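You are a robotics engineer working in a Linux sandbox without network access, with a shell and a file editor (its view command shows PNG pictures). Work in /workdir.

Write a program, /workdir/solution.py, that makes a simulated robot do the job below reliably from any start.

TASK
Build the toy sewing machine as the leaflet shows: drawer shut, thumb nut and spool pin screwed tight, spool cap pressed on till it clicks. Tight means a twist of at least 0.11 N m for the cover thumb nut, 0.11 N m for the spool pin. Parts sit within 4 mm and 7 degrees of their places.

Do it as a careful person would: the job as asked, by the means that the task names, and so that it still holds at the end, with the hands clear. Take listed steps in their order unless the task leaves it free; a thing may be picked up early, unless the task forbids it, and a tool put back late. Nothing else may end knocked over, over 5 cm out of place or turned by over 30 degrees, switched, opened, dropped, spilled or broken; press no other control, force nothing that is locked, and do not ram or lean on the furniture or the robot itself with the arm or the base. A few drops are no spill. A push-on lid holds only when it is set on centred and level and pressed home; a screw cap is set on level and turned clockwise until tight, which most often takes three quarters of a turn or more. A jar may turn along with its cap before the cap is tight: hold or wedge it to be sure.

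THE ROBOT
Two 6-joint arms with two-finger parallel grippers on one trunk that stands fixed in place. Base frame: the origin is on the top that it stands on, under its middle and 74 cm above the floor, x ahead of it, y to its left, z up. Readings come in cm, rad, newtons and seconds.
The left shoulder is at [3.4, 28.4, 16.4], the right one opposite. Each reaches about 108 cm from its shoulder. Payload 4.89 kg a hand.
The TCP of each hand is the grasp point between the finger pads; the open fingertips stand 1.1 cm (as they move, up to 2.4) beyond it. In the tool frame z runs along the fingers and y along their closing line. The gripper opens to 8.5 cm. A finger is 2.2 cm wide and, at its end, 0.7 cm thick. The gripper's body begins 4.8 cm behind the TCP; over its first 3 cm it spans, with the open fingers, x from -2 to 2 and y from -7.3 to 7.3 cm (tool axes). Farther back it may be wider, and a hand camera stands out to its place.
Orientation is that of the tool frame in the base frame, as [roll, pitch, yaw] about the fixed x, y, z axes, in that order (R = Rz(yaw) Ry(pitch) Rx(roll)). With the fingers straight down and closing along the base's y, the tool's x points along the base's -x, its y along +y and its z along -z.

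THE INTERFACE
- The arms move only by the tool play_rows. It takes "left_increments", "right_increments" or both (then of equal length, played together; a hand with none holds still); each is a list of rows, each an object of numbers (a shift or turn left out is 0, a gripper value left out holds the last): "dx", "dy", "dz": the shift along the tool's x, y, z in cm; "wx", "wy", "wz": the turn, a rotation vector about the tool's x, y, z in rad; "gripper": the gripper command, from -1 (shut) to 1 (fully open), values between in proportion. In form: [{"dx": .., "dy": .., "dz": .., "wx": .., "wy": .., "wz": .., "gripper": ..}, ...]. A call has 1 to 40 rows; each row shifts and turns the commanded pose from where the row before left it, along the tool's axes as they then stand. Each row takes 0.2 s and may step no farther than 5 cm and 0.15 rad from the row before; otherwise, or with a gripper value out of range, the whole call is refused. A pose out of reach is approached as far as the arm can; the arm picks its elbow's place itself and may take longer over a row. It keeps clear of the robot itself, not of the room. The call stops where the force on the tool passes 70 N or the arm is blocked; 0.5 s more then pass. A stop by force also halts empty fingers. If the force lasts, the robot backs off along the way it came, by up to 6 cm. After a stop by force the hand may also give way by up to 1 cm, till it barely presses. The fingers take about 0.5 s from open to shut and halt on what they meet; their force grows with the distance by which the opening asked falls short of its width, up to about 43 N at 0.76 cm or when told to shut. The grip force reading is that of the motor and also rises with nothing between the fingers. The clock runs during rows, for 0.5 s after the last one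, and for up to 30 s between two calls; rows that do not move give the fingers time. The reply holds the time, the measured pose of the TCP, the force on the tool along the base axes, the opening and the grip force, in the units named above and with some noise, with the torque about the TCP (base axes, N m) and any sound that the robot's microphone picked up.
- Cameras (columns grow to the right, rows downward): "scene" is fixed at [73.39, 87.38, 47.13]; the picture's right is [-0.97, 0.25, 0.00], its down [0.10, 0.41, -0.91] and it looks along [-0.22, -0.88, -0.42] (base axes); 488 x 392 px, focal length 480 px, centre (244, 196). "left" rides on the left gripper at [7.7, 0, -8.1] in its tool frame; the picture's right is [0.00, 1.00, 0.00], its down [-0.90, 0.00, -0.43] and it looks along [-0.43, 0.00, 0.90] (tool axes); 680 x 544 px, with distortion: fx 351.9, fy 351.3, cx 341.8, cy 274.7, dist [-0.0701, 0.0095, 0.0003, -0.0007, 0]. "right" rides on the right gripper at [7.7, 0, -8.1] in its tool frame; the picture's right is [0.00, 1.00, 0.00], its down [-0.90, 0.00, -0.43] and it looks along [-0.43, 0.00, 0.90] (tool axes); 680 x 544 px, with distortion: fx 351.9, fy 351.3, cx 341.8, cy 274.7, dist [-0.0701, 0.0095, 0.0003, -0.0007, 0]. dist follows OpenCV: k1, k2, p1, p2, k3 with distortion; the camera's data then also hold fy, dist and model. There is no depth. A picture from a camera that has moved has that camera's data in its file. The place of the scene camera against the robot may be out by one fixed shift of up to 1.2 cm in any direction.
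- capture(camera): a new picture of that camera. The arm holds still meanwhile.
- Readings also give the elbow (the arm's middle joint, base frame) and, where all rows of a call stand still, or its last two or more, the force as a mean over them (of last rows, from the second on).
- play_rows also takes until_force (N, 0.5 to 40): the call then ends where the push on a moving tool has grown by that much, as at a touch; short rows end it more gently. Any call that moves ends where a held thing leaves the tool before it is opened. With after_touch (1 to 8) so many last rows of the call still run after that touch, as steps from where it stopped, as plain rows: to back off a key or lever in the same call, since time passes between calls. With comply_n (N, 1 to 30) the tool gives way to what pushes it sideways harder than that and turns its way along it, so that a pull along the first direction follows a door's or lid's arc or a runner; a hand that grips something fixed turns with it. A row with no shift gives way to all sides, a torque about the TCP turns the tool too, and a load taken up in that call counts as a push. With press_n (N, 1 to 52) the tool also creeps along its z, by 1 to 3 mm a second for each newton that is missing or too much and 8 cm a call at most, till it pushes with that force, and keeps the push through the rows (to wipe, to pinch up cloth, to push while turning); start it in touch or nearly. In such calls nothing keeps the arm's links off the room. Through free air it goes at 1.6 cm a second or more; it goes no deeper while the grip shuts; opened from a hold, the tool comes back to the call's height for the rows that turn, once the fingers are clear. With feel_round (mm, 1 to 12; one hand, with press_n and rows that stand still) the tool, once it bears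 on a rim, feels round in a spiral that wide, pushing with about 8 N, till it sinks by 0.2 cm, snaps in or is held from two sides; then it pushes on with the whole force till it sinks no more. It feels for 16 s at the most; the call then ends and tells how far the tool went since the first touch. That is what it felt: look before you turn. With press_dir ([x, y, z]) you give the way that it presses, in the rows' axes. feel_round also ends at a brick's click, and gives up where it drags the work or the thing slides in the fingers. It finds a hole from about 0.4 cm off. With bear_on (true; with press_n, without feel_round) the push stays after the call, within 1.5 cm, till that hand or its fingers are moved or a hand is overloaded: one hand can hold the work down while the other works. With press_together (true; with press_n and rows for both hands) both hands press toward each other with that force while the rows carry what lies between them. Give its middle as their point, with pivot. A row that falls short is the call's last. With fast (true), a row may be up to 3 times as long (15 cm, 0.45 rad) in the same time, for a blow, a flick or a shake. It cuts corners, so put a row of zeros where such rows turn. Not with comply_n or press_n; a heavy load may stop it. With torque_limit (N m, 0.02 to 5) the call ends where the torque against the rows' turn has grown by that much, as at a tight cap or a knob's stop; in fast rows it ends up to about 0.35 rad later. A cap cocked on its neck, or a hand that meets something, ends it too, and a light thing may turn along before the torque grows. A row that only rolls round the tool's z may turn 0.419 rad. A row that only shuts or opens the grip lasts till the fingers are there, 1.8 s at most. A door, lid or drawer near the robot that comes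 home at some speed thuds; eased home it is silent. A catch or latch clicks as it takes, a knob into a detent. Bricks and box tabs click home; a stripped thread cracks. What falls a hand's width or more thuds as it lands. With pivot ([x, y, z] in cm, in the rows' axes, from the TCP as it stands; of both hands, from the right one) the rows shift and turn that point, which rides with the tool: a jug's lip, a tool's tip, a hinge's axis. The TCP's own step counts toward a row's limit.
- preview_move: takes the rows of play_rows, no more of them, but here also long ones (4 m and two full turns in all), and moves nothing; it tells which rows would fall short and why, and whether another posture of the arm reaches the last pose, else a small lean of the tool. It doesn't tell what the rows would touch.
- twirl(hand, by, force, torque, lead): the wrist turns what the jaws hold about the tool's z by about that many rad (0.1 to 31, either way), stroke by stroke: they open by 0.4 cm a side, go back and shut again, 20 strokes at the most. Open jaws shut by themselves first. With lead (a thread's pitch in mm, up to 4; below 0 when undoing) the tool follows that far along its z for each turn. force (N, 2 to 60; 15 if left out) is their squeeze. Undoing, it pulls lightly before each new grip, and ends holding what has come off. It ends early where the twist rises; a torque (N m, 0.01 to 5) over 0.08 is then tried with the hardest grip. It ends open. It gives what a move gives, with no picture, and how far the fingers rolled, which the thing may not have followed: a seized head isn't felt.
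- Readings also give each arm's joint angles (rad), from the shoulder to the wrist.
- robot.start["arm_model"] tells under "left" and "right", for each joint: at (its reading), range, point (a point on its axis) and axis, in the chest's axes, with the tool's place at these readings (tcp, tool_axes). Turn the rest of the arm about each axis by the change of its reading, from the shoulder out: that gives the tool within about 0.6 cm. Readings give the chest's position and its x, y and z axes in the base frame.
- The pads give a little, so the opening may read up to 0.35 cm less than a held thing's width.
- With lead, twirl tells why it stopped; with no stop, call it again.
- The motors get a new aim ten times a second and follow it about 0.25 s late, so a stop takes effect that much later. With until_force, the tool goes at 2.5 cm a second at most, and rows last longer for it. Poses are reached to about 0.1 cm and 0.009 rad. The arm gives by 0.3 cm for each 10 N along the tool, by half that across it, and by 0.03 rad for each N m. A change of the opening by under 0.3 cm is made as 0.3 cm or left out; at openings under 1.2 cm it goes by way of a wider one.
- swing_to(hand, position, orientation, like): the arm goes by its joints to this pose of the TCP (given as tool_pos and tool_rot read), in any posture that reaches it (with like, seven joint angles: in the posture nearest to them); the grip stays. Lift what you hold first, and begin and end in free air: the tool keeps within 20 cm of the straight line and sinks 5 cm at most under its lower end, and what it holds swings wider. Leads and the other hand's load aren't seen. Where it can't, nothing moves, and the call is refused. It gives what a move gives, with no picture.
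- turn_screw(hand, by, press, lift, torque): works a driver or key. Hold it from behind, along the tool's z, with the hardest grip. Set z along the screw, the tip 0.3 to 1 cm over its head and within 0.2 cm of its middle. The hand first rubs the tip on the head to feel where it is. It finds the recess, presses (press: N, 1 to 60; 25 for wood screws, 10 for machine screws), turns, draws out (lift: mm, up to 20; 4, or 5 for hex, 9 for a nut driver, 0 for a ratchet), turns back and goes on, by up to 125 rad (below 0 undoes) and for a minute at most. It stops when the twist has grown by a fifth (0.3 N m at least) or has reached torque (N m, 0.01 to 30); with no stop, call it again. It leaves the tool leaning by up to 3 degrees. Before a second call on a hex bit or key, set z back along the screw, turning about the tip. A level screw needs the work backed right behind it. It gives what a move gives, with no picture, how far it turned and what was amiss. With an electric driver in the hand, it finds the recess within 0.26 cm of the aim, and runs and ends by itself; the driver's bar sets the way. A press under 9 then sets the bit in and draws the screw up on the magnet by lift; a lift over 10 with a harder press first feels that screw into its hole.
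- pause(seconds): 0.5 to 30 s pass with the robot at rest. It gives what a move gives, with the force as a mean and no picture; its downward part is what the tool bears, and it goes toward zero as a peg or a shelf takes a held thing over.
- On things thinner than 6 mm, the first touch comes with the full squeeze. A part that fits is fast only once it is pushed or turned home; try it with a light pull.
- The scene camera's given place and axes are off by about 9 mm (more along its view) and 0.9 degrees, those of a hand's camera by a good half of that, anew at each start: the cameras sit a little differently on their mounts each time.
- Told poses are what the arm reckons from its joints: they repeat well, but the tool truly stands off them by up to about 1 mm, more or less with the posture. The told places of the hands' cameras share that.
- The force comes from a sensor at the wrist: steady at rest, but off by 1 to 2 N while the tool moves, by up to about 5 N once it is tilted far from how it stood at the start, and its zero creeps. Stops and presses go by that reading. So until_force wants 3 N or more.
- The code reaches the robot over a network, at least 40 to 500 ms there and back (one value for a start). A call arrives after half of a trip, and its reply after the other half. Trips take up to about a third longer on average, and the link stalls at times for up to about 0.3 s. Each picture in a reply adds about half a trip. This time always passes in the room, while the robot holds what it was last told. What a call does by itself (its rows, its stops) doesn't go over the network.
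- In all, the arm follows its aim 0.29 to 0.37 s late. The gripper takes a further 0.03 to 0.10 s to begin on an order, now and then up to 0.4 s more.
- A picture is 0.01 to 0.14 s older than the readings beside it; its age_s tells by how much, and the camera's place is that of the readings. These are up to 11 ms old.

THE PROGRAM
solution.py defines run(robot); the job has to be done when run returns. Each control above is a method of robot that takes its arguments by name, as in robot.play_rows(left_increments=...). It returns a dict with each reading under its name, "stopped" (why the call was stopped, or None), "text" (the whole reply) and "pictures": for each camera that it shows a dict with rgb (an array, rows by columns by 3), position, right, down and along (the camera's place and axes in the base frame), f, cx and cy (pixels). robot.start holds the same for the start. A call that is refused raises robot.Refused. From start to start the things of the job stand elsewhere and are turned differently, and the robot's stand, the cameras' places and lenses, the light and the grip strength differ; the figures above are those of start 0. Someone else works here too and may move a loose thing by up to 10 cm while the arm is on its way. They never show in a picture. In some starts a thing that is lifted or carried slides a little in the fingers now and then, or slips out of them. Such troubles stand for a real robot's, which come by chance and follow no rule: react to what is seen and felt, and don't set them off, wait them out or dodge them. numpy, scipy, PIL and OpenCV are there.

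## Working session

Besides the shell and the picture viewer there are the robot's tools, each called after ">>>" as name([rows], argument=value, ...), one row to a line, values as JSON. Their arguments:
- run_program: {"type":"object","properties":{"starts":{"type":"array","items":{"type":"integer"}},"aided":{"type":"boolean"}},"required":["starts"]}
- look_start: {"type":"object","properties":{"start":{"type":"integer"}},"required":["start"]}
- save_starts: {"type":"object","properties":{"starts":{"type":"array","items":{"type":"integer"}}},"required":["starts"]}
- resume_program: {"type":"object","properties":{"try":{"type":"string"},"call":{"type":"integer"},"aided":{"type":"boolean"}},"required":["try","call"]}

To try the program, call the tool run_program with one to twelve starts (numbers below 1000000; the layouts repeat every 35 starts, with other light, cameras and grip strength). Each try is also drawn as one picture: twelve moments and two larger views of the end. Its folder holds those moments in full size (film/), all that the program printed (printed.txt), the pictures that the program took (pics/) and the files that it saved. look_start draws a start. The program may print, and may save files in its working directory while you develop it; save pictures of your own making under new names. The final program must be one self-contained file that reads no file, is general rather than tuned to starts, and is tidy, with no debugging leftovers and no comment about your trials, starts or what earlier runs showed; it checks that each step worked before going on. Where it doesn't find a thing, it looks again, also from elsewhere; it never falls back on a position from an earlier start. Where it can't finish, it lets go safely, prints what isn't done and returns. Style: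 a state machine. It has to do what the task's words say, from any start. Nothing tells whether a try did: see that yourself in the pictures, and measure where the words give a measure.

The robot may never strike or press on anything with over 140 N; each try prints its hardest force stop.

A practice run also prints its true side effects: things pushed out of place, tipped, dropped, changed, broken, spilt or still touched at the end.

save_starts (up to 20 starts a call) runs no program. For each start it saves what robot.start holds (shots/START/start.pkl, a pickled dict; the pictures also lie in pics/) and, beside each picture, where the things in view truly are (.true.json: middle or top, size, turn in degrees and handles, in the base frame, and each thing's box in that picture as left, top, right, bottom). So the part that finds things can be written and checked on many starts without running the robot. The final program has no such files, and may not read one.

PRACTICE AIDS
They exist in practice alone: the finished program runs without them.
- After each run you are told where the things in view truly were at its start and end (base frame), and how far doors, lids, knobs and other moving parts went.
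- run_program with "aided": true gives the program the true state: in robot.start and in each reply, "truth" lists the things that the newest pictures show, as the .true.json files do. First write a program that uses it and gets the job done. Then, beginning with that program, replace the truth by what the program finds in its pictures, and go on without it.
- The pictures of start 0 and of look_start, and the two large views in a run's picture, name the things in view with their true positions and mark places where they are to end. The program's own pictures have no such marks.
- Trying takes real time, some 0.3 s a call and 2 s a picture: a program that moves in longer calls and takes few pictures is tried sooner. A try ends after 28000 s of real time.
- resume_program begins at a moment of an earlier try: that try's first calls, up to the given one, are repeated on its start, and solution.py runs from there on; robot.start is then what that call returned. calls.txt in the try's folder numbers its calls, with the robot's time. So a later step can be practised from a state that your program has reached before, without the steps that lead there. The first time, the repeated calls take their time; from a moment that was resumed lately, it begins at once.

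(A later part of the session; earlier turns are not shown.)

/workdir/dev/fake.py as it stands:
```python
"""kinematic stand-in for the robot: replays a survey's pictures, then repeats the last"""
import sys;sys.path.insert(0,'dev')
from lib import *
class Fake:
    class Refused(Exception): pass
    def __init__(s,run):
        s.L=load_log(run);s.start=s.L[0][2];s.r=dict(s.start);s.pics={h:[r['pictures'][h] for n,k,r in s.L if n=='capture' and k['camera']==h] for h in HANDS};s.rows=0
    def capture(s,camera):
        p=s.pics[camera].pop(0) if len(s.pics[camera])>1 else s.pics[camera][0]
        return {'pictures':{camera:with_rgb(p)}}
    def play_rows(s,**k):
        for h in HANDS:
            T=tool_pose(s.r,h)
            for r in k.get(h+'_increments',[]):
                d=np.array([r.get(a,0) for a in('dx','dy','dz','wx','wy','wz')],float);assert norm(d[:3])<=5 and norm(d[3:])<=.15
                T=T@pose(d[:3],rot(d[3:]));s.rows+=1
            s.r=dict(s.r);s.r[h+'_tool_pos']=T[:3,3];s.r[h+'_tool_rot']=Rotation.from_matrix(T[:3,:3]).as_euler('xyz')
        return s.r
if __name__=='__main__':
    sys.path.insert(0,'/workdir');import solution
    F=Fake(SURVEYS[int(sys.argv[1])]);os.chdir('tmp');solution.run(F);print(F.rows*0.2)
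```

```bash
cd /workdir && sed -n 1,340p dev/src/80_job.py
```

```text
# -------------------------------------------------------------------- the job

class Job:
    """The state machine.  Each state is a method that returns the next one."""

    SURVEY = [(52, 31, 30, -1.57), (46, 6, 30, -0.5), (42, 31, 30, 0.3), (50, 31, 30, 1.57),
              (62, 29, 30, 2.6), (60, 7, 30, 2.55), (47, 26, 33, 2.9, -0.3)]
    MOST_TRIES = 10
    TIGHT = 0.16    # N m

    def __init__(self, robot):
        self.rig = Rig(robot)
        self.room = Room(self.rig)
        self.bodies = self.room.bodies
        self.seated, self.fastened = [], set()
        self.part = self.plan = None
        self.holder = None          # the hand that holds the base down
        self.leaflet_y = None       # where the leaflet stood at first
        self.aside = False          # whether the part is only to get out of another's way
        self.failed, self.tries = [], 0
        self.doubted, self.strays = set(), []
        self.to_review = ['knob', 'drawer']

    def run(self, state=None):
        state = state or self.survey
        while state:
            dbg_state(self, state)
            try:
                state = state()
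            except (Trouble, self.rig.robot.Refused) as trouble:
                print(f'{self.part.name if self.part else "table"}: {trouble}')
                dbg('TROUBLE', trouble)
                self.tries += 1
                state = self.recover if self.tries < self.MOST_TRIES else self.finish

    # ---- helpers

    @property
    def body(self):
        return self.bodies[self.part.name]

    @property
    def machine(self):
        return [self.bodies[name] for name in ('base', *self.seated)]

    @property
    def way(self):
        return self.bodies['base'].pose[:3, :3] @ self.part.way

    @property
    def others(self):
        return self.room.without(self.part.name)

    @property
    def neighbours(self):
        """The other parts that are still loose."""
        return [part for name, part in PARTS.items()
                if name in self.bodies and name not in self.seated and part is not self.part]

    def seat(self):
        """Where the part belongs, as its host now stands."""
        frame = self.bodies[self.part.host].pose
        if self.part.host in PARTS:
            frame = frame @ inv(PARTS[self.part.host].seat)
        return self.part.nearest(frame @ self.part.seat, self.body.pose)

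    def offset(self):
        """How far the part stands out from its seat, how far aside, and how far it is turned."""
        self.room.without()
        seat = self.seat()
        miss = self.body.centre - Body(self.part.shape, seat).centre
        return miss @ self.way, norm(np.cross(miss, self.way)), self.part.apart(seat, self.body.pose)[1]

    def guided(self):
        """Whether the part has entered what leads it to its seat."""
        out, aside, turned = self.offset()
        return -0.4 < out < self.part.depth - 0.3 and aside < 0.35 and turned < 0.12

    def tool_for(self, frame, above=0.0):
        """The tool's pose that puts the held part at a pose, or so far short of it."""
        return shifted(frame, above * self.way) @ inv(self.room.loads[self.plan.hand][1])

    def note_held(self, frame):
        self.room.loads[self.plan.hand] = self.part.name, inv(self.rig.tool(self.plan.hand)) @ frame

    def holds(self):
        return abs(self.rig.gap(self.plan.hand) - self.plan.grip.width + 0.1) < 0.4

    def overview(self):
        views = []
        for hand in HANDS:
            self.room.park(hand)
            self.room.shape_hand(hand, OPEN)
        for hand in HANDS:
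            for place in self.SURVEY:
                with contextlib.suppress(Trouble):
                    self.room.go(hand, stance(hand, *place), still=0)
                    views.append(self.rig.look(hand))
            self.room.park(hand)
        return views

    def study(self, body, count):
        """Close views, from several sides, of what is bare of a body."""
        views, near, points = [], 11 + body.shape.reach / 2, body.skin
        bare = np.min([each.distance(points, 0.2) for each in self.room.without() if each is not body], 0)
        points = thinned(points[bare > bare.max() - 0.08], body.shape.reach / 3)
        for _ in range(count):
            views += self.room.look(points, views, away=(near, near + 8))
        return views

    def look_round(self, place, count):
        """Views from high up of what lies round a place."""
        views, free = [], [hand for hand in HANDS if hand not in self.room.loads]
        for _ in range(count):
            views += self.room.look(place * [1, 1, 0] + 10 * ring(8) + 2 * EZ, views, free, (28, 36), (0.9, 1.3))
        return views

    def track_machine(self, views):
        """Follow the base, which is loose, with all that is on it.  Gives how far it has moved."""
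        base, others = self.bodies['base'], self.room.without('base')
        poses, support, _ = refine(BASE, base.pose[None], views, others, give=LEVEL)
        for enough, shifts, turns in ((0.4, [0, -1, 1], [0, -0.1, 0.1]),
                                      (0.3, spread(-10, 10, 2.5), spread(-0.6, 0.6, 0.2))):
            if support.max() < enough:
                views = views + self.look_round(base.centre, 1)
                guesses = nudged(base.pose, grid(shifts, shifts, [0], [0], [0], turns))
                guesses, support, _ = refine(BASE, guesses, views, others, (24, 18, 12, 8, 5, 3), LEVEL)
                guesses = np.vstack([poses[:1], guesses[np.argsort(-support)[:5]]])
                poses, support, _ = refine(BASE, guesses, views, others, give=LEVEL)
        dbg('machine', support.max(), twist_between(base.pose, poses[np.argmax(support)])[[0, 1, 5]])
        if support.max() < 0.25:
            raise Trouble('the base is not to be seen')
        move, before = poses[np.argmax(support)] @ inv(base.pose), base.skin
        for body in self.machine:
            body.pose = move @ body.pose
        return norm(base.skin - before).max()

    def mind_neighbours(self, views):
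        """Note the loose parts that the views should show and do not."""
        for part in self.neighbours:
            body, others = self.bodies[part.name], self.room.without(part.name)
            near = [view for view in views if norm(view.pose[:3, 3] - body.centre) < 32
                    and view.sees(thinned(body.skin, 0.8), others).mean() > 0.7][-2:]
            if near and part.name not in self.doubted:
                score = best_fit(part, body.pose[None], near, others, reach=0.35, rounds=1)[1]
                dbg('neighbour', part.name, len(near), score)
                if score < 0.13:
                    self.doubted.add(part.name)
                    self.strays.append(part.name)

    def find_near(self, name):
        """Look for a part round the place where it was last seen.  Gives whether it is there."""
        place = self.bodies[name].centre * [1, 1, 0]
        search = Search(self.look_round(place, 4), [name], self.bodies)
        search.consider(name, self.bodies[name].pose[None], rivals=False)
        found = search.scan(place + [-15, -15, 0.3], place + [15, 15, 20], (3, 6))
        dbg('find_near', name, [b.centre for b in found.values()])
        self.bodies.update(found)
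        return bool(found)

    def reach_out(self, choices):
        """Take shut fingers to the first of these poses that can be reached.  Gives the hand."""
        for hand, tool in choices:
            with contextlib.suppress(Trouble):
                self.room.shape_hand(hand, 0)
                self.room.go(hand, tool)
                return hand
        return None

    def point_at(self, points, push, stroke, name, costs=0.0):
        """Set shut fingertips before one of some points on the named body, ready to push.  Gives the hand."""
        hand = self.reach_out(touches(self.room, HANDS, np.reshape(points, (-1, 3)), push, stroke, [name], (), costs))
        if not hand:
            raise Trouble(f'no way to push the {name}')
        return hand

    def track_leaflet(self):
        leaflet, views = self.bodies['leaflet'], []
        for end in (LEAFLET.lo[1], LEAFLET.hi[1]):
            points = put(leaflet.pose, grid([0.15], [end, end / 2], [1, 15, 29]))
            views += self.room.look(points, away=(32, 45), rise=(0.4, 0.8))
        guesses = nudged(leaflet.pose, grid([0, -1, 1], [0, -1.5, 1.5], [0], [0], [0], [0, -0.08, 0.08]))
        poses, support, _ = refine(LEAFLET, guesses, views, self.room.without('leaflet'), (10, 7, 5, 3, 2), LEVEL)
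        dbg('leaflet', support.max(), len(views), twist_between(leaflet.pose, poses[np.argmax(support)])[[0, 1, 5]], leaflet.centre)
        if support.max() > 0.25:
            leaflet.pose = poses[np.argmax(support)]

    def move_leaflet(self, goal):
        """Push the leaflet along by its side edge until its middle is at a y."""
        self.track_leaflet()
        leaflet, shift = self.bodies['leaflet'], self.room.leaflet_shift(goal)
        if norm(shift) > 1:
            edge = put(leaflet.pose, grid([-0.15], [-np.sign(shift[1]) * LEAFLET.hi[1]], spread(6, 20, 2)))
            hand = self.point_at(edge, unit(shift), norm(shift), 'leaflet', 0.2 * np.abs(edge - leaflet.centre)[:, 0])
            start = shifted(self.rig.aims[hand], HOVER * unit(shift))
            self.rig.slide(hand, shifted(start, shift), 0.3, until_force=20)
            dbg('pushed leaflet', hand, start[:3, 2], start[:3, 3], shift, self.rig.force(hand))
            leaflet.pose = shifted(leaflet.pose, (self.rig.tool(hand) - start)[:3, 3] * [1, 1, 0])
            self.rig.slide(hand, shifted(self.rig.tool(hand), -2.5 * unit(shift)), 0.6)
            self.track_leaflet()

    # ---- states: finding

    def survey(self):
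        """Find the mat, the base and the parts, and set the cameras right."""
        views, mounts = self.overview(), list(self.rig.mounts.values())
        mat, base = find_mat_and_base(views, mounts)
        if edge_support(BASE, base.pose[None], views)[0][0] < 0.3:
            raise Trouble('the base is not to be seen')
        self.bodies.update(mat=mat, base=base, holders=Body(HOLDERS, mat.pose), leaflet=find_leaflet(views, mat)[0])
        clutter = find_clutter(views, mat, [self.bodies['leaflet']])
        if clutter:
            self.bodies['clutter'] = clutter
        search = Search(views, list(PARTS), self.bodies)
        for part in PARTS.values():
            if part.home is not None:
                search.consider(part.name, (mat.pose @ part.home)[None], rivals=False, reach=0.3)
        self.bodies.update(search.scan(*mat.pose[:3, 3] + [[-33, -53, 0.3], [25, 53, 13]], (2, 4, 8)))
        dbg('missing', set(PARTS) - set(self.bodies))
        for hand in HANDS:
            close = []
            for _ in range(4):
                close += self.room.look(thinned(base.skin, 2.5), close, [hand], (16, 24))
            views += close
        adjust([([mat, self.bodies['holders']], LEVEL), ([base], LEVEL)], views,
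               self.room.without('mat', 'holders', 'base'), (5, 4, 3, 2, 2), mounts)
        dbg('mounts', *mounts, base.pose[:3, 3])
        self.leaflet_y = self.bodies['leaflet'].centre[1]
        return self.next_part

    def next_part(self):
        """Turn to the first part that is not in yet, or to what is in its way."""
        self.part = next((part for name, part in PARTS.items() if name not in self.seated), None)
        self.plan, self.failed, self.aside = None, [], False
        if not self.part:
            return self.review if self.to_review else self.finish
        if norm(self.room.leaflet_shift(0)) > 2.5 and self.tries < 2:
            return self.centre_leaflet
        if self.part.name == 'drawer':
            way = Body(DRAWER_WAY, self.bodies['base'].pose)
            for part in self.neighbours:
                if way.distance(self.bodies[part.name].skin, 1).min() < 0:
                    self.part, self.aside = part, True
                    return self.locate
        return self.square_arm if self.part.name == 'pin' else self.locate

    def centre_leaflet(self):
        """Move the leaflet midway between the shoulders, where neither upper arm meets it."""
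        self.move_leaflet(0)
        if norm(self.room.leaflet_shift(0)) > 2.5:
            self.tries += 1
        return self.next_part

    def locate(self):
        """Look closely at the part where it was last seen."""
        if self.part.name not in self.bodies:
            return self.search
        views = self.study(self.body, 3)
        if not views:
            raise Trouble('no view of it')
        frame, score = best_fit(self.part, self.body.pose[None], views, self.others, reach=0.35)
        dbg('located', score, *map(float, self.part.apart(frame, self.body.pose)), frame[:3, 3], 'tilt', np.degrees(np.arccos(min(1, frame[2, 2]))))
        if score < 0.2:
            return self.search
        self.body.pose = frame
        self.mind_neighbours(views)
        return self.find_strays if self.strays else self.choose_grip

    def search(self):
        """The part has moved: look round its last place, then all over the table."""
        self.tries += 1
        if self.tries >= self.MOST_TRIES:
            return self.finish
        name = self.part.name
        if not (name in self.bodies and self.find_near(name)):
            self.bodies.pop(name, None)
            corners = self.bodies['mat'].pose[:3, 3] + [[-33, -60, 0.3], [25, 60, 13]]
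            self.bodies.update(Search(self.overview(), [name], self.bodies).scan(*corners, (4, 8, 16)))
        return self.locate

    def find_strays(self):
        """Other parts have moved: find them, so as not to run into them."""
        while self.strays:
            self.find_near(self.strays.pop())
        return self.choose_grip

    # ---- states: moving a part

    def choose_grip(self):
        seat = self.bodies['base'].pose @ self.part.seat if self.aside else self.seat()
        plan = Planner(self.room, self.part, self.seated, self.failed).plan(seat, self.aside)
        if not plan:
            return self.put_back if self.room.loads else self.make_room
        dbg('plan', plan.hand, plan.final, plan.cost, plan.grip.cost, plan.grip.width, plan.opening, *[(f @ plan.grip.tool)[:3, [0, 2]].T.ravel() for f in (plan.start, plan.end)])
        self.plan = plan
        return self.carry if self.room.loads else self.pick

    def make_room(self):
        """There is no way to move the part: lay its nearest neighbour aside."""
        gaps = {part: self.body.distance(self.bodies[part.name].skin, 9).min()
                for part in self.neighbours if not part.plugged}
        if min(gaps.values(), default=9) > 6 or self.aside:
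            raise Trouble('no way to move it')
        self.part, self.aside, self.failed = min(gaps, key=gaps.get), True, []
        self.tries += 1
        return self.locate

    def pick(self):
        rig, plan, hand = self.rig, self.plan, self.plan.hand
        self.failed.append(plan)
        self.room.shape_hand(hand, plan.opening)
        self.room.go(hand, backed(plan.start @ plan.grip.tool, STANDOFF))
        views = [rig.look(hand)]
        support, seen = edge_support(self.part.shape, plan.start[None], views, self.others, blur=2.5)
        dbg('before pick', support, seen, rig.gap(hand))
        if support[0] < 0.2 and seen[0] > 25:
            raise Trouble('it has moved')
        self.mind_neighbours(views)
        if self.strays:
            raise Trouble(f'the {self.strays[0]} beside it has moved')
        if (rig.slide(hand, backed(plan.start @ plan.grip.tool, 0.5), 0.3, still=0, until_force=8)
                or rig.slide(hand, plan.start @ plan.grip.tool, 0.2, until_force=8)):
            raise Trouble('the fingers met something')
        meant, before = inv(plan.grip.tool), inv(rig.tool(hand)) @ plan.start
        rig.grip(hand, 0)
        dbg('gripped', rig.gap(hand), rig.force(hand), rig.reading[f'{hand}_grasp_force'])
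        if not self.holds():
            raise Trouble('it is not between the fingers')
        self.room.loads[hand] = self.part.name, nudged(meant, twist_between(meant, before) * [1, 0, 1, 0, 1, 0])
        return self.insert if plan.final and self.guided() and self.tries % 2 else self.lift

    def raise_load(self):
        """Raise the held part, or draw it out if it is in or on something."""
        hand, others, skin = self.plan.hand, self.others, self.body.skin[::2]
        out, aside, turned = (np.inf,) * 3 if self.aside else self.offset()
        if out < self.part.depth and aside < 0.6 and turned < 0.3:
            stopped = (self.rig.slide(hand, self.tool_for(self.seat(), out + 0.3), 0.1, until_force=8)
                       or self.rig.slide(hand, self.tool_for(self.seat(), self.part.depth + HOVER), 0.3, until_force=8))
        else:
            sunk = self.bodies['holders'].distance(skin, 1) < -0.25
```

```bash
cd /workdir && sed -n 341,661p dev/src/80_job.py; cat dev/shim.py
```

```text
            way = self.body.pose[:3, 2] if sunk.mean() > 0.03 and self.part.plugged else EZ
            lengths = spread(2.5, 15, 0.5)
            room = self.room.clearance(skin + lengths[:, None, None] * way, 0, others)
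            length = lengths[np.argmax(room > min(0.9, room.max() - 0.01))]
            stopped = self.rig.slide(hand, shifted(self.rig.aims[hand], way * length), 0.5, still=0, until_force=15)
        if stopped or not self.holds():
            raise Trouble('it did not come away')

    def lift(self):
        self.raise_load()
        return self.carry

    def withdraw(self):
        self.raise_load()
        return self.choose_grip

    def carry(self):
        self.room.go(self.plan.hand, self.tool_for(shifted(self.plan.end, self.plan.path)))
        if not self.holds():
            raise Trouble('it slipped on the way')
        return self.align

    def align(self):
        """See from two sides how the part sits in the fingers and where its seat is."""
        plan, part, hand = self.plan, self.part, self.plan.hand
        others, views = self.others, [self.rig.look(hand)]
        points = thinned(self.body.skin, 1.0)
        near = np.min([body.distance(points, 9) for body in (self.machine if plan.final else others)], 0)
        for _ in range(2 if plan.final else 1):
            views += self.room.look(points[near < near.min() + 3], views, [other(hand)], (13, 26), (0.15, 0.9))
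        views[0] = self.rig.look(hand)
        self.room.without()
        drift = self.track_machine(views) if plan.final else 0
        expected = self.body.pose
        guesses = np.array([expected, *[hunt(part.shape, expected[None], views, others, r)[0] for r in (0.2, 0.5)]])
        poses, support, _ = refine(part.shape, guesses, views, others, (5, 4, 3, 2))
        dbg('held', support, len(views))
        if support.max() < 0.2 or not self.holds():
            raise Trouble('it is not to be seen in the fingers')
        self.body.pose = part.nearest(poses[np.argmax(support + [0.03, 0, 0])], expected)
        groups = [([self.body], (0.2, 0.2, 0.2, 0.1, 0.1, 0.1))]
        if plan.final:
            host = self.bodies[part.host]
            groups.append(([b for b in self.machine if b is not host or part.host == 'base'], LEVEL))
            if part.host != 'base':
                groups.append(([host], LOOSE))
        moved = [body for bodies, _ in groups for body in bodies]
        adjust(groups, views, [body for body in others if body not in moved], (8, 5, 4, 3, 2, 2))
        dbg('aligned: in tool', twist_between(*inv(self.rig.tool(hand)) @ [expected, self.body.pose]))
        self.note_held(self.body.pose)
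        shift, angle = part.apart(expected, self.body.pose)
        if drift > 0.8 or shift > 0.3 or angle > 0.1:
            raise Trouble('it has slid in the fingers, or its seat has moved')
        if not plan.final:
            return self.set_down
        return self.hook if part.name == 'cover' else self.insert if self.way[2] > 0.5 else self.steady

    def set_down(self):
        hand = self.plan.hand
        self.rig.slide(hand, self.tool_for(shifted(self.plan.end, 0.4 * EZ)), 0.3)
        self.rig.slide(hand, self.tool_for(self.plan.end), 0.1, until_force=5)
        self.let_go()
        if len(self.failed) > self.MOST_TRIES:
            raise Trouble('no grip will do')
        return self.note_aside if self.aside else self.locate

    def note_aside(self):
        """See how the part lies now, and go back to the one that it was in the way of."""
        frame, score = best_fit(self.part, self.body.pose[None], self.study(self.body, 2), self.others)
        dbg('laid aside', score)
        if score > 0.2:
            self.body.pose = frame
        else:
            self.find_near(self.part.name)
        return self.next_part

    def lay_back(self):
        """Take the held part back to where it was picked up."""
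        hand, tool = self.plan.hand, self.failed[-1].start @ self.failed[-1].grip.tool
        tools = shifted(tool, spread(2, 16, 1)[:, None] * EZ)
        self.room.go(hand, tools[np.argmax(self.room.way_room(hand, tools).min(0) > 0.5)])
        self.rig.slide(hand, tool, 0.15, until_force=5)
        self.let_go()

    def put_back(self):
        self.lay_back()
        return self.locate

    # ---- states: fitting a part

    def steady(self):
        """Hold the base down with the free hand, since the part comes from the side."""
        ends = [self.tool_for(self.seat(), above) for above in (self.part.short, self.part.depth + HOVER)]
        spots = grid([-4.5, -2, 0.5], spread(-9, 9, 1.5), [3.4])
        self.holder = self.reach_out(touches(
            self.room, [other(self.plan.hand)], put(self.bodies['base'].pose, spots), -EZ, -0.6, (), ends,
            0.12 * np.abs(spots[:, 1] - self.part.seat[1, 3] / 2)))
        if self.holder:
            self.rig.slide(self.holder, shifted(self.rig.aims[self.holder], (0.1 - HOVER) * EZ), 0.2, until_force=5)
            self.rig.press(self.holder, -EZ, 20, 8, bear_on=True)
            dbg('steadied', put(inv(self.bodies['base'].pose), self.rig.tool(self.holder)[None, :3, 3]), self.rig.force(self.holder))
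        return self.insert

    def hook(self):
        """Start the cover on the arm's stud and the base's rod.

        The arm droops until it is clamped, so its stud leans away from the rod.  The cover is
        tipped on to the stud, draws it upright, and only then comes down on the rod.
        """
        stud, rod = put(self.bodies['arm'].pose, STUD_TOP)[0], put(self.bodies['base'].pose, ROD_TOP)[0]
        span, apart = ROD_TOP[0, 1] - STUD_TOP[0, 1], (rod - stud) * [1, 1, 0]
        level = np.array([np.cross(unit(apart), EZ), unit(apart), EZ]).T
        mouth = put(inv(self.part.seat), STUD_TOP)[0] * [1, 1, 0]
        tip, drawn = (rod[2] - stud[2] + 0.65) / span, stud + apart - span * unit(apart)
        for place, height, angle in ((stud, 0.7, tip), (stud, 0.3, tip), (stud, -0.45, tip), (drawn, -0.42, tip),
                                     (drawn, -0.5, tip / 2), (drawn, -0.65, 0)):
            frame = pose(place + height * EZ, level @ rot(angle * EX)) @ pose(-mouth)
            stopped = self.rig.slide(self.plan.hand, self.tool_for(frame), 0.08, until_force=5)
            dbg('hook', height, angle, norm(apart), np.array(self.offset()), self.rig.force(self.plan.hand))
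            if stopped:
                raise Trouble('it does not go on the studs')
        return self.insert

    def advance(self, above, step):
        """Lead the part along the way to its seat until it is so far short of it.  Gives whether it got there."""
        if self.offset()[0] > above + 0.12:
            force = 5 if self.holder or self.way[2] > 0.5 else 3.2
            self.rig.slide(self.plan.hand, self.tool_for(self.seat(), above), step, until_force=force)
            dbg('advance', above, np.array(self.offset()), self.rig.force(self.plan.hand))
        if not self.holds():
            raise Trouble('it slipped at its seat')
        return self.offset()[0] < max(above + 0.22, 0.36)

    def feel(self):
        """Feel round for the seat.  If the part sinks, that tells where it truly is in the fingers."""
        hand, before = self.plan.hand, self.offset()[0]
        if self.holder or self.way[2] > 0.5:
            self.rig.press(hand, -self.way, 5, 3, feel_round=2.5)
        dbg('felt', np.array(self.offset()), self.rig.force(hand))
        if self.offset()[0] > before - 0.2:
            raise Trouble('it does not go into its seat')
        skin = self.body.skin
        tip = put(inv(self.body.pose), skin[skin @ self.way < min(skin @ self.way) + 0.3]).mean(0)
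        miss = (put(self.seat(), tip[None]) - put(self.body.pose, tip[None]))[0]
        self.note_held(shifted(self.body.pose, miss - self.way * (miss @ self.way)))

    def insert(self):
        part = self.part
        for above, step in ((part.depth + 0.7, 0.3), (part.depth + 0.3, 0.15), (part.depth - 0.6, 0.1),
                            (1.1, 0.35), (0, 0.12)):
            above = max(above, part.short)
            if not self.advance(above, step):
                self.feel()
        if self.offset()[0] > part.short + 0.36 and not self.advance(part.short, 0.1):
            raise Trouble('it sticks short of its seat')
        return {'screw': self.screw, 'click': self.click}.get(part.finish, self.release)

    def screw(self):
        """Turn the part down its thread until the twist is enough, and try that once more."""
        rig, hand = self.rig, self.plan.hand
        self.room.park(other(hand))
        self.room.without()
        self.room.loads.pop(hand)
        rig.grip(hand, self.plan.grip.width + LET_GO)
        seat, tool = self.seat(), rig.aims[hand]
        axis = seat[:3, 2] * np.sign(seat[:3, 2] @ tool[:3, 2])
        place = seat[:3, 3] + axis * (axis @ (tool - seat)[:3, 3])
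        rig.slide(hand, pose(place, swing(tool[:3, 2], axis) @ tool[:3, :3]), 0.1)
        tight = 0
        for _ in range(7):
            stopped = rig.call('twirl', hand=hand, by=25, force=25, torque=self.TIGHT, lead=1.5)
            rig.reckon(hand, rig.tool(hand))
            dbg('twirled', (rig.tool(hand) - tool)[:3, 3], rig.force(hand))
            tight = tight + 1 if 'torque asked' in (stopped or '') else 0
            if tight == 2:
                self.fastened.add(self.part.name)
                break
        self.body.pose = seat
        return self.release

    def click(self):
        self.rig.press(self.plan.hand, -self.way, 25, 12)
        dbg('pressed', np.array(self.offset()), self.rig.force(self.plan.hand))
        if self.rig.clicked():
            self.fastened.add(self.part.name)
        return self.release

    def let_go(self):
        hand = self.plan.hand
        self.room.without()
        self.room.loads.pop(hand, None)
        self.rig.grip(hand, max(self.plan.grip.width + LET_GO, self.rig.gap(hand)))
        self.rig.slide(hand, backed(self.rig.tool(hand), STANDOFF), 0.8)
        self.unhand_base()

    def unhand_base(self):
        if self.holder:
            self.rig.slide(self.holder, shifted(self.rig.tool(self.holder), STANDOFF * EZ), 0.4)
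        self.holder = None

    def release(self):
        self.let_go()
        if self.part.finish == 'click' and self.part.name not in self.fastened:
            return self.press
        return self.push if self.part.finish == 'shut' else self.check

    def outermost(self):
        """The middle of the part's face that looks away from its seat."""
        skin = self.body.skin
        return skin[skin @ self.way > max(skin @ self.way) - 0.1].mean(0)

    def push(self):
        """Slide the part the rest of its way with the fingertips."""
        left = self.offset()[0]
        hand = self.point_at(self.outermost(), -self.way, left, self.part.name)
        start = shifted(self.rig.aims[hand], -HOVER * self.way)
        if not self.rig.slide(hand, shifted(start, -self.way * (left - 0.4)), 0.25, still=0, until_force=4):
            self.rig.slide(hand, shifted(start, -self.way * (left + 0.2)), 0.06, until_force=4)
        dbg('pushed', left, (start - self.rig.tool(hand))[:3, 3] @ self.way, self.rig.force(hand))
        self.body.pose = self.seat()
        self.rig.slide(hand, shifted(self.rig.tool(hand), 2 * self.way), 0.6)
        return self.check

    def press(self):
        """Press on the part with the fingertips, harder each time, until it clicks."""
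        hand = self.point_at(self.outermost(), -self.way, 0.3, self.part.name)
        self.rig.slide(hand, shifted(self.rig.aims[hand], -HOVER * self.way), 0.15, until_force=4)
        for force in (35, 52):
            self.rig.press(hand, -self.way, force, 12)
            dbg('fingertip press', self.rig.force(hand))
            if self.rig.clicked():
                break
        self.fastened.add(self.part.name)
        self.rig.slide(hand, shifted(self.rig.tool(hand), 2.5 * self.way), 0.3)
        return self.check

    def square_arm(self):
        """The arm has play on the pillar: set its head square over the base before the pin clamps it."""
        arm, base = self.bodies['arm'], self.bodies['base']
        upper = [self.bodies[name] for name in ('arm', 'shaft', 'cover', 'nut')]
        for _ in range(4):
            views = self.study(arm, 2)
            self.track_machine(views)
            lower = [body for body in self.machine if body not in upper]
            adjust([(lower, LEVEL), *[([body], LOOSE) for body in upper]], views,
                   self.room.without('base', *self.seated), (10, 7, 5, 3, 2, 2))
            miss = put(inv(base.pose) @ arm.pose, ARM_HEAD)[0, 0]
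            dbg('arm head', miss)
            if abs(miss) < 0.13:
                break
            side = np.sign(miss) * base.pose[:3, 0]
            hand = self.point_at(put(arm.pose, ARM_HEAD)[0] + side * arm.shape.hi[0], -side, abs(miss), 'arm')
            start = self.rig.aims[hand]
            self.rig.slide(hand, shifted(start, -side * (HOVER + abs(miss))), 0.1, until_force=5)
            self.rig.slide(hand, start, 0.5)
        return self.locate

    def check(self):
        """See that the part sits in its seat."""
        views = self.study(self.body, 2)
        self.track_machine(views)
        shape, others = self.part.shape, self.others
        if self.part.host != 'base':
            adjust([([self.bodies[self.part.host]], LOOSE)], views, self.room.without(self.part.host), (8, 5, 3, 2))
        guided = shifted(self.seat(), spread(-0.12, self.part.depth, 0.06)[:, None] * self.way)
        guided = guided[[np.argmax(edge_support(shape, guided, views, others, blur=1.5)[0])]]
        fits = [refine(shape, guided, views, others, (3, 2, 2), GUIDED),
                refine(shape, hunt(shape, np.array([self.body.pose, *guided]), views, others, 0.3), views, others)]
        poses, support, _ = map(np.concatenate, zip(*fits))
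        self.body.pose = poses[np.argmax(support * [1.35, 1, 1])]
        dbg('check', support, *self.offset())
        if support.max() < 0.2 or not self.guided():
            raise Trouble('it is not in its seat')
        if self.offset()[0] > 0.28:
            raise Trouble('it is not home')
        if self.part.finish in ('screw', 'click') and self.part.name not in self.fastened:
            raise Trouble('it is not fast')
        self.seated.append(self.part.name)
        self.tries = 0
        return self.next_part

    def review(self):
        """Look once more at a part that may have slid out meanwhile."""
        self.part = PARTS[self.to_review.pop()]
        self.seated.remove(self.part.name)
        return self.check

    # ---- states: trouble and the end

    def recover(self):
        if not self.part:
            return self.survey
        self.unhand_base()
        if self.room.loads and self.holds():
            return self.withdraw
        if self.plan:
            self.let_go()
        self.plan = None
        sideways = self.part.name in self.bodies and not self.aside and self.way[2] < 0.5
        return self.push if sideways and self.guided() and self.tries % 3 else self.locate

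    def finish(self):
        """Let go, set the leaflet back where it stood and take the hands away."""
        halts = Trouble, self.rig.robot.Refused
        for step in (self.unhand_base, self.raise_load, self.lay_back, self.let_go):
            with contextlib.suppress(*halts):
                if self.room.loads:
                    step()
        for _ in range(3):
            with contextlib.suppress(*halts):
                if self.leaflet_y is not None and norm(self.room.leaflet_shift(self.leaflet_y)) > 2:
                    self.move_leaflet(self.leaflet_y)
        for hand in HANDS * 2:
            with contextlib.suppress(*halts):
                self.room.park(hand)
        missing = [name for name in PARTS if name not in self.seated]
        print('Not done: ' + ', '.join(missing) if missing else 'The sewing machine is built.')


def run(robot):
    Job(robot).run()


# ---- development shim
import pickle as _pickle, time as _time, traceback as _tb
_run = run
def _strip(r):
    r = dict(r)
    r['pictures'] = {c: {k: v for k, v in p.items() if k != 'rgb'} for c, p in (r.get('pictures') or {}).items()}
    return r
class _Logger:
    def __init__(s, robot):
        s._r = robot; s.start = robot.start; s.Refused = robot.Refused; s.log = [('start', {}, _strip(robot.start))]
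    def __getattr__(s, name):
        def f(**k):
            try:
                r = getattr(s._r, name)(**k)
            except s.Refused as e:
                s.log.append((name, k, {'refused': str(e)})); raise
            s.log.append((name, k, _strip(r)))
            odd = [l for l in r.get('text', '').split('\n') if l.strip() and not l.startswith(('time', 'left_', 'right_', 'chest', 'truth')) and 'joints allow' not in l]
            if name != 'capture' and (odd or r.get('stopped')):
                h = k.get('hand') or ('left' if 'left_increments' in k else 'right')
                dbg('  >>', name, {a: b for a, b in k.items() if 'incre' not in a}, ' / '.join(odd)[:500] or r.get('stopped'), 'F', r[h + '_wrist_force'], 'gap', r[h + '_finger_gap'])
            return r
        return f
def run(robot):
    global _LOG
    _LOG = _Logger(robot)
    try:
        _run(_LOG)
    except Exception as e:
        print('dev stop' if str(e) == 'dev stop' else _tb.format_exc()[-900:])
    finally:
        _pickle.dump(_LOG.log, open('log.pkl', 'wb'))
        if _NOTES: open('notes.txt', 'w').write('\n'.join(_NOTES))
        if _KEPT: _pickle.dump(_KEPT, open('kept.pkl', 'wb'))
        print('calls', len(_LOG.log), 'cpu', round(_time.process_time()))
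_NOTES = []; _KEPT = []
np.set_printoptions(precision=3, suppress=True, linewidth=200)
def dbg(*a):
    _NOTES.append(f'[{len(_LOG.log) - 1} {_time.process_time():.0f}s] ' + ' '.join(f'{x:.3f}' if isinstance(x, (float, np.floating)) else str(x) for x in a))
def dbg_keep(tag, data):
    _KEPT.append((len(_LOG.log) - 1, tag, _pickle.loads(_pickle.dumps(data))))

def dbg_state(job, state):
    dbg('==', job.part.name if job.part else '', state.__name__)
    pl = job.plan
    dbg_keep('state', dict(state=state.__name__, part=job.part.name if job.part else None, poses={n: b.pose for n, b in job.bodies.items()},
        clutter=[p.at for p in job.bodies['clutter'].shape.pieces] if 'clutter' in job.bodies else None, loads=job.room.loads, mounts=job.rig.mounts, greys=job.rig.greys, seated=job.seated, fastened=job.fastened, more=dict(leaflet_y=job.leaflet_y, aside=job.aside, to_review=job.to_review),
        plan=pl and {**vars(pl), 'grip': vars(pl.grip)}))
    if job.tries >= globals().get('_MAXTRIES', 99) or (job.part and job.part.name == globals().get('_STOP')): raise RuntimeError('dev stop')
def _restore(job, K):
    shapes = dict(SHAPES, mat=MAT, base=BASE, holders=HOLDERS, leaflet=LEAFLET)
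    if K['clutter']: shapes['clutter'] = Shape(*[peg(x, y, 3, 0, 8, 'yellow') for x, y in K['clutter']], step=3)
    job.bodies.update({n: Body(shapes[n], p) for n, p in K['poses'].items()})
    job.room.loads.update(K['loads']); job.seated[:] = K['seated']; job.fastened |= K.get('fastened', set()); job.part = PARTS.get(K['part'])
    for h in HANDS: job.rig.mounts[h][:] = K['mounts'][h]; job.rig.greys[h][:] = K['greys'][h]
    vars(job).update(K.get('more', {}))
    if K['plan']: job.plan = Plan(**{'path': EZ, **K['plan'], 'grip': Grip(**K['plan']['grip'])}); job.failed = [job.plan]
```

```bash
cd /workdir && cat dev/lib.py dev/nt.sh dev/resume.py dev/t_plan.py dev/ed.py; ls runs | tail -30; ls runs/021_start19; ls dev/fake.py; wc -l dev/fake.py
```

```text
import os;os.environ["OMP_NUM_THREADS"]=os.environ["OPENBLAS_NUM_THREADS"]="1"
import glob,os,sys,pickle,time,json
_d=os.path.dirname(os.path.abspath(__file__))
for _f in sorted(glob.glob(_d+'/src/*.py')): exec(compile(open(_f).read(),_f,'exec'))
np.set_printoptions(precision=3,suppress=True,linewidth=170)
def tool_pose(r,h): return pose(r[h+'_tool_pos'],Rotation.from_euler('xyz',r[h+'_tool_rot']).as_matrix())
def load_views(run,mounts=None):
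    L=pickle.load(open(run+'/log.pkl','rb'))
    mounts=mounts or {h:np.zeros(6) for h in('left','right')}
    V=[]
    for l in L:
        r=l['prev']
        V.append(View(l['pic'],mounts.get(l['cam'],np.zeros(6)),np.ones(3,np.float32),[Body(hand_shape(r[h+'_finger_gap']),tool_pose(r,h)) for h in('left','right')]))
    return L,V,mounts
def draw(view,bodies,focus=None,scale=3,size=None,others=(),label='',plain=False):
    im=np.ascontiguousarray(view.rgb[:,:,::-1])
    x0=y0=0
    if focus is not None:
        px=view.project(focus.skin)[0];c=(px.min(0)+px.max(0))/2;r=min(np.ptp(px,axis=0).max()/2*1.15+8,340)
        x0,y0=int(c[0]-r),int(c[1]-r);n=int(2*r)
        im=cv2.warpAffine(im,np.float32([[1,0,-x0],[0,1,-y0]]),(n,n))
        if size: scale=size/n
    im=cv2.resize(im,None,fx=scale,fy=scale,interpolation=cv2.INTER_CUBIC)
    for b in ([] if plain else bodies):
        m=match_edges(view,b.shape,b.pose[None],2,[o for o in list(bodies)+list(others) if o is not b])
        for p,q in zip((view.project(m.point)[0]-[x0,y0]+0.5)*scale-0.5,m.support()):
            cv2.circle(im,(int(round(p[0])),int(round(p[1]))),1 if scale>1.4 else 0,(0,255,0) if q>0.3 else (255,0,255),-1)
    cv2.putText(im,label,(3,13),0,0.45,(0,0,0),3);cv2.putText(im,label,(3,13),0,0.45,(0,255,255),1)
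    return im
def sheet(ims,cols,out='tmp/a.png'):
    H=max(i.shape[0] for i in ims);W=max(i.shape[1] for i in ims)
    M=np.zeros(((len(ims)+cols-1)//cols*H,cols*W,3),np.uint8)
    for k,i in enumerate(ims): M[k//cols*H:k//cols*H+i.shape[0],k%cols*W:k%cols*W+i.shape[1]]=i
    cv2.imwrite(out,M)
def centred(shape,c,R=np.eye(3)): return pose(c,R)@pose(-shape.centre)
def yawR(d): return rot(EZ*np.radians(d))
def load_log(run):
    L=pickle.load(open(run+'/log.pkl','rb'))
    files=sorted(f for f in glob.glob(run+'/pics/*.png'))
    files.sort(key=lambda f:int(os.path.basename(f).split('_')[0]))
    q={c:[f for f in files if f.endswith(c+'.png')] for c in('left','right','scene')}
    for name,k,r in L:
        for c,p in r.get('pictures',{}).items(): p['file']=q[c].pop(0) if q[c] else None
    return L
def with_rgb(p): return dict(p,rgb=np.ascontiguousarray(cv2.imread(p['file'])[:,:,::-1]) if p.get('file') else np.zeros((544,680,3),np.uint8))
def log_views(run,mounts=None,calls=None):
    L=load_log(run);mounts=mounts or {h:np.zeros(6) for h in HANDS};V=[];last=L[0][2];G={h:np.ones(3,np.float32) for h in HANDS}
    for i,(name,k,r) in enumerate(L):
        if 'left_tool_pos' in r: last=r
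        if name=='capture' and k['camera']!='scene' and (calls is None or i in calls):
            v=View(with_rgb(r['pictures'][k['camera']]),mounts[k['camera']],G[k['camera']],[Body(hand_shape(min(8.5,max(0,last[h+'_finger_gap']))),tool_pose(last,h)) for h in HANDS]);v.call=i;v.hand=k['camera'];V.append(v)
    return L,V,mounts
def dbg(*a): print(*[f'{x:.3f}' if isinstance(x,(float,np.floating)) else x for x in a])
def dbg_keep(*a): pass
def ortho(view,frame,xr,yr,res):
    xs=np.arange(xr[0],xr[1],res);ys=np.arange(yr[0],yr[1],res)
    P=put(frame,grid(xs,ys,[0.]))
    px,ok=view.project(P);im=sample(view.rgb,px);im[~ok]=0
    return np.ascontiguousarray(im.reshape(len(xs),len(ys),3)[:,:,::-1])
def gridded(im,xr,yr,res,step=1,lab=1):
    im=im.copy()
    for x in np.arange(np.ceil(xr[0]/step)*step,xr[1],step):
        for y in np.arange(np.ceil(yr[0]/step)*step,yr[1],step):
            cv2.circle(im,(int(round((y-yr[0])/res)),int(round((x-xr[0])/res))),1,(255,120,0),-1)
            if x<xr[0]+step and abs(y/lab-round(y/lab))<1e-6: cv2.putText(im,f'{y:g}',(int((y-yr[0])/res)-6,im.shape[0]-3),0,0.35,(255,0,0),1)
        if abs(x/lab-round(x/lab))<1e-6: cv2.putText(im,f'{x:g}',(0,int((x-xr[0])/res)+4),0,0.35,(255,0,0),1)
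    return im
TRUE={'toy drawer':'drawer','toy bobbin':'bobbin','toy needle plate':'plate','toy thimble':'thimble','toy pincushion':'pincushion','toy pillar':'pillar','tension knob':'knob','toy arm':'arm','handwheel shaft':'shaft','top cover':'cover','needle bar':'needle bar','presser bar':'presser bar','toy spool':'spool','cover thumb nut':'nut','spool pin':'pin','spool cap':'cap','toy machine bed':'base'}
def truths(L,lo=0,hi=10**9):
    T={}
    for n,k,r in L[lo:hi]:
        for t in r.get('truth') or []: T[TRUE.get(t['name'],t['name'])]=t
    return T
SURVEYS=sorted(glob.glob('/workdir/runs/00[89]_*')+glob.glob('/workdir/runs/010_*'),key=lambda r:int(r.split('start')[1]))
def pmap(f,items):
    import multiprocessing as mp
    with mp.get_context('fork').Pool(2) as p:
        for r in p.imap(f,items): yield r
cv2.setNumThreads(1)
def job_at(run,call):
    """a Job on a stand-in robot, as it was at the last state begun at or before a call"""
    from fake import Fake
    F=Fake('runs/'+run);K=[(c,d) for c,t,d in pickle.load(open(f'runs/{run}/kept.pkl','rb')) if t=='state' and c<=call][-1]
    job=Job(F);r=[r for _,_,r in F.L[:call+1] if 'left_tool_pos' in r][-1];F.r=job.rig.reading=dict(r,stopped=None);job.rig.aims={h:job.rig.tool(h) for h in HANDS}
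    src=open(_d+'/shim.py').read();exec(src[src.index('def _restore'):],globals());_restore(job,K[1]);return job
#!/bin/bash
# nt.sh run [from-pattern] [to-pattern]: notes without state lines
f=/workdir/runs/$1/notes.txt
awk -v p="${2:-.}" -v q="${3:-NEVER}" '$0 ~ p {on=1} on && $0 ~ q {exit} on' $f | grep -v -e '== .* \(pick\|lift\|carry\|align\|choose_grip\|next_part\|release\|check\|insert\)$' | uniq -f2 | sed 's/np.float64//g; s/array//g; s/  */ /g; s/ [0-9]*s\]/]/; s/the force on the tool changed.*as the tool got/TOUCH/; s/ sd .*//; s/.press_dir.: \[[^]]*\], //; s/; the commanded pose is now the measured one//; s/stopped in row \([0-9]*\) (.* hand):/r\1/; s/play_rows //; s/the [a-z]* tool went since the first touch/went/' | sed -E 's/([0-9]\.[0-9][0-9])[0-9]/\1/g; s/\b0\././g' | cut -c1-300
# resume.py run part state [nth]: writes tmp/res.py and builds; prints the call number
import pickle,sys,base64,os
run,part,state=sys.argv[1:4]; nth=int(sys.argv[4]) if len(sys.argv)>4 else 0
K=[(c,d) for c,t,d in pickle.load(open(f'/workdir/runs/{run}/kept.pkl','rb')) if t=='state' and str(d['part'])==part and d['state']==state][nth]
open('/workdir/tmp/res.py','w').write(f'''
def run(robot):
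    import base64
    job = Job(robot); K = _pickle.loads(base64.b64decode({base64.b64encode(pickle.dumps(K[1]))!r})); _restore(job, K)
    job.run(getattr(job, {os.environ.get("STATE")!r} or K['state']))
''')
os.system('/workdir/dev/mk.sh tmp/opt.py tmp/res.py'); print('call',K[0])
import sys;sys.path.insert(0,'dev')
from dims import *
from fake import Fake
def scene(i):
    run=SURVEYS[i];P,c=pickle.load(open(run+'/found.pkl','rb'))
    F=Fake(run);room=Room(Rig(F));T=truths(F.L)
    shapes = dict(SHAPES, mat=MAT, base=BASE, holders=HOLDERS, leaflet=LEAFLET)
    room.bodies.update({n:Body(shapes[n],p) for n,p in P.items() if n!='clutter'})
    c=[p for p in c if min(room.bodies[n].distance(np.array([[*p,1.]]),9)[0] for n in PARTS)>6]
    room.bodies['clutter']=Body(Shape(*[peg(x, y, 3, 0, 8, 'yellow') for x, y in c], step=3),pose())
    for n in PARTS:
        b=room.bodies[n]
        if n in('cap','thimble','pincushion','bobbin','nut') and T[n]['tilt']<3: b.pose=centred(b.shape,T[n]['centre'])
    L=room.bodies['leaflet'];room.note=f'L{L.centre[1]:.1f}'
    s=room.leaflet_shift(0)
    if norm(s)>2: L.pose=shifted(L.pose,s);room.note+=f'>{L.centre[1]:.1f}'
    return room
def one(i):
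    room=scene(i);done=[];out=f'{i} {room.note}:';t=time.time()
    for n,p in PARTS.items():
        seat=room.bodies['base'].pose@p.seat
        if n=='drawer':
            for m,q in PARTS.items():
                if m not in('drawer','bobbin') and Body(DRAWER_WAY,room.bodies['base'].pose).distance(room.bodies[m].skin,1).min()<0:
                    pl=Planner(room,q,done,[]).plan(room.bodies['base'].pose@q.seat,True);out+=f' | ASIDE {m} '+(f'{pl.cost:.1f}' if pl else 'NONE')
                    if pl: room.bodies[m].pose=settled(q.shape,pl.end,[room.bodies['mat']])
        failed=[]
        for k in range(4):
            if len(sys.argv)>2 and n not in sys.argv[2:]: break
            t0=time.time();pl=Planner(room,p,done,failed).plan(seat);failed.append(pl)
            if not pl: out+=f' | NONE {n}';break
            a,b=pl.start@pl.grip.tool,pl.end@pl.grip.tool
            if ',' not in sys.argv[1] or pl.cost>4.5+3*(not pl.final) or (not pl.final and k) or len(sys.argv)>2: out+=f" | {n} {pl.hand[0]} {'' if pl.final else 'REST '}c{pl.cost:.1f} g{pl.grip.cost:.1f} {np.degrees(np.arccos(min(1,-a[2,2]))):.0f}/{np.degrees(np.arccos(min(1,-b[2,2]))):.0f}"
            room.bodies[n].pose=pl.end if pl.final else settled(p.shape,pl.end,[room.bodies['mat']])
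            if pl.final: break
        room.bodies[n].pose=seat;done.append(n)
    return out+f' [{time.time()-t:.0f}s]'
if __name__=='__main__':
    t=time.time();print({n:len(grips(p)) for n,p in PARTS.items()},time.time()-t)
    for r in pmap(one,eval('['+sys.argv[1]+']')): print(r,flush=True)
import glob
def sub(n,a,b):
    f=glob.glob(f'/workdir/dev/src/{n}_*')[0] if isinstance(n,int) else n
    s=open(f).read(); assert s.count(a)==1,(f,a,s.count(a)); open(f,'w').write(s.replace(a,b))
def between(n,a,b,new):
    """replace from the start of a up to (not including) b"""
    f=glob.glob(f'/workdir/dev/src/{n}_*')[0] if isinstance(n,int) else n
    s=open(f).read(); assert s.count(a)==1,(f,a,s.count(a)); i=s.index(a); j=s.index(b,i+1) if b else len(s)
    open(f,'w').write(s[:i]+new+s[j:])
010_start19
010_start20
010_start21
010_start22
010_start23
010_start35
011_start12
011_start21
011_start22
011_start3
012_start2
012_start23
013_start2
014_start2
014_start23
015_start2
015_start23
016_start2
017_start11
017_start3
017_start7
017_start9
018_start19
019_start19
020_start19
021_start0
021_start1
021_start12
021_start13
021_start19
calls.txt
film.png
kept.pkl
log.pkl
notes.txt
printed.txt
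solution.py
dev/fake.py
21 dev/fake.py
```

```bash
cd /workdir && dev/nt.sh 021_start19 2>&1 | cut -c1-220 | tail -70
```

```text
[96] look: no way right
[96] look: no way left
[96] look: no way right
[96] look: no way left
[96] look: no way right
[96] look: no way left
[96] look: no way right
[96] look: no way left
[96] TROUBLE no view of it
[96] == cap recover
[96] == cap locate
[96] look: no way right
[96] look: no way left
[96] look: no way right
[96] look: no way left
[96] look: no way right
[96] look: no way left
[96] look: no way right
[96] look: no way left
[96] look: no way right
[96] look: no way left
[96] look: no way right
[96] look: no way left
[96] TROUBLE no view of it
[96] == cap recover
[96] == cap locate
[96] look: no way right
[96] look: no way left
[96] look: no way right
[96] look: no way left
[96] look: no way right
[96] look: no way left
[96] look: no way right
[96] look: no way left
[96] look: no way right
[96] look: no way left
[96] look: no way right
[96] look: no way left
[96] TROUBLE no view of it
[96] == cap recover
[96] == cap locate
[96] look: no way right
[96] look: no way left
[96] look: no way right
[96] look: no way left
[96] look: no way right
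[96] look: no way left
[96] look: no way right
[96] look: no way left
[96] look: no way right
[96] look: no way left
[96] look: no way right
[96] look: no way left
[96] TROUBLE no view of it
[96] == cap recover
[96] == cap locate
[96] look: no way right
[96] look: no way left
[96] look: no way right
[96] look: no way left
[96] look: no way right
[96] look: no way left
[96] look: no way right
[96] look: no way left
[96] look: no way right
[96] look: no way left
[96] look: no way right
[96] look: no way left
[96] TROUBLE no view of it
[96] == cap recover
```

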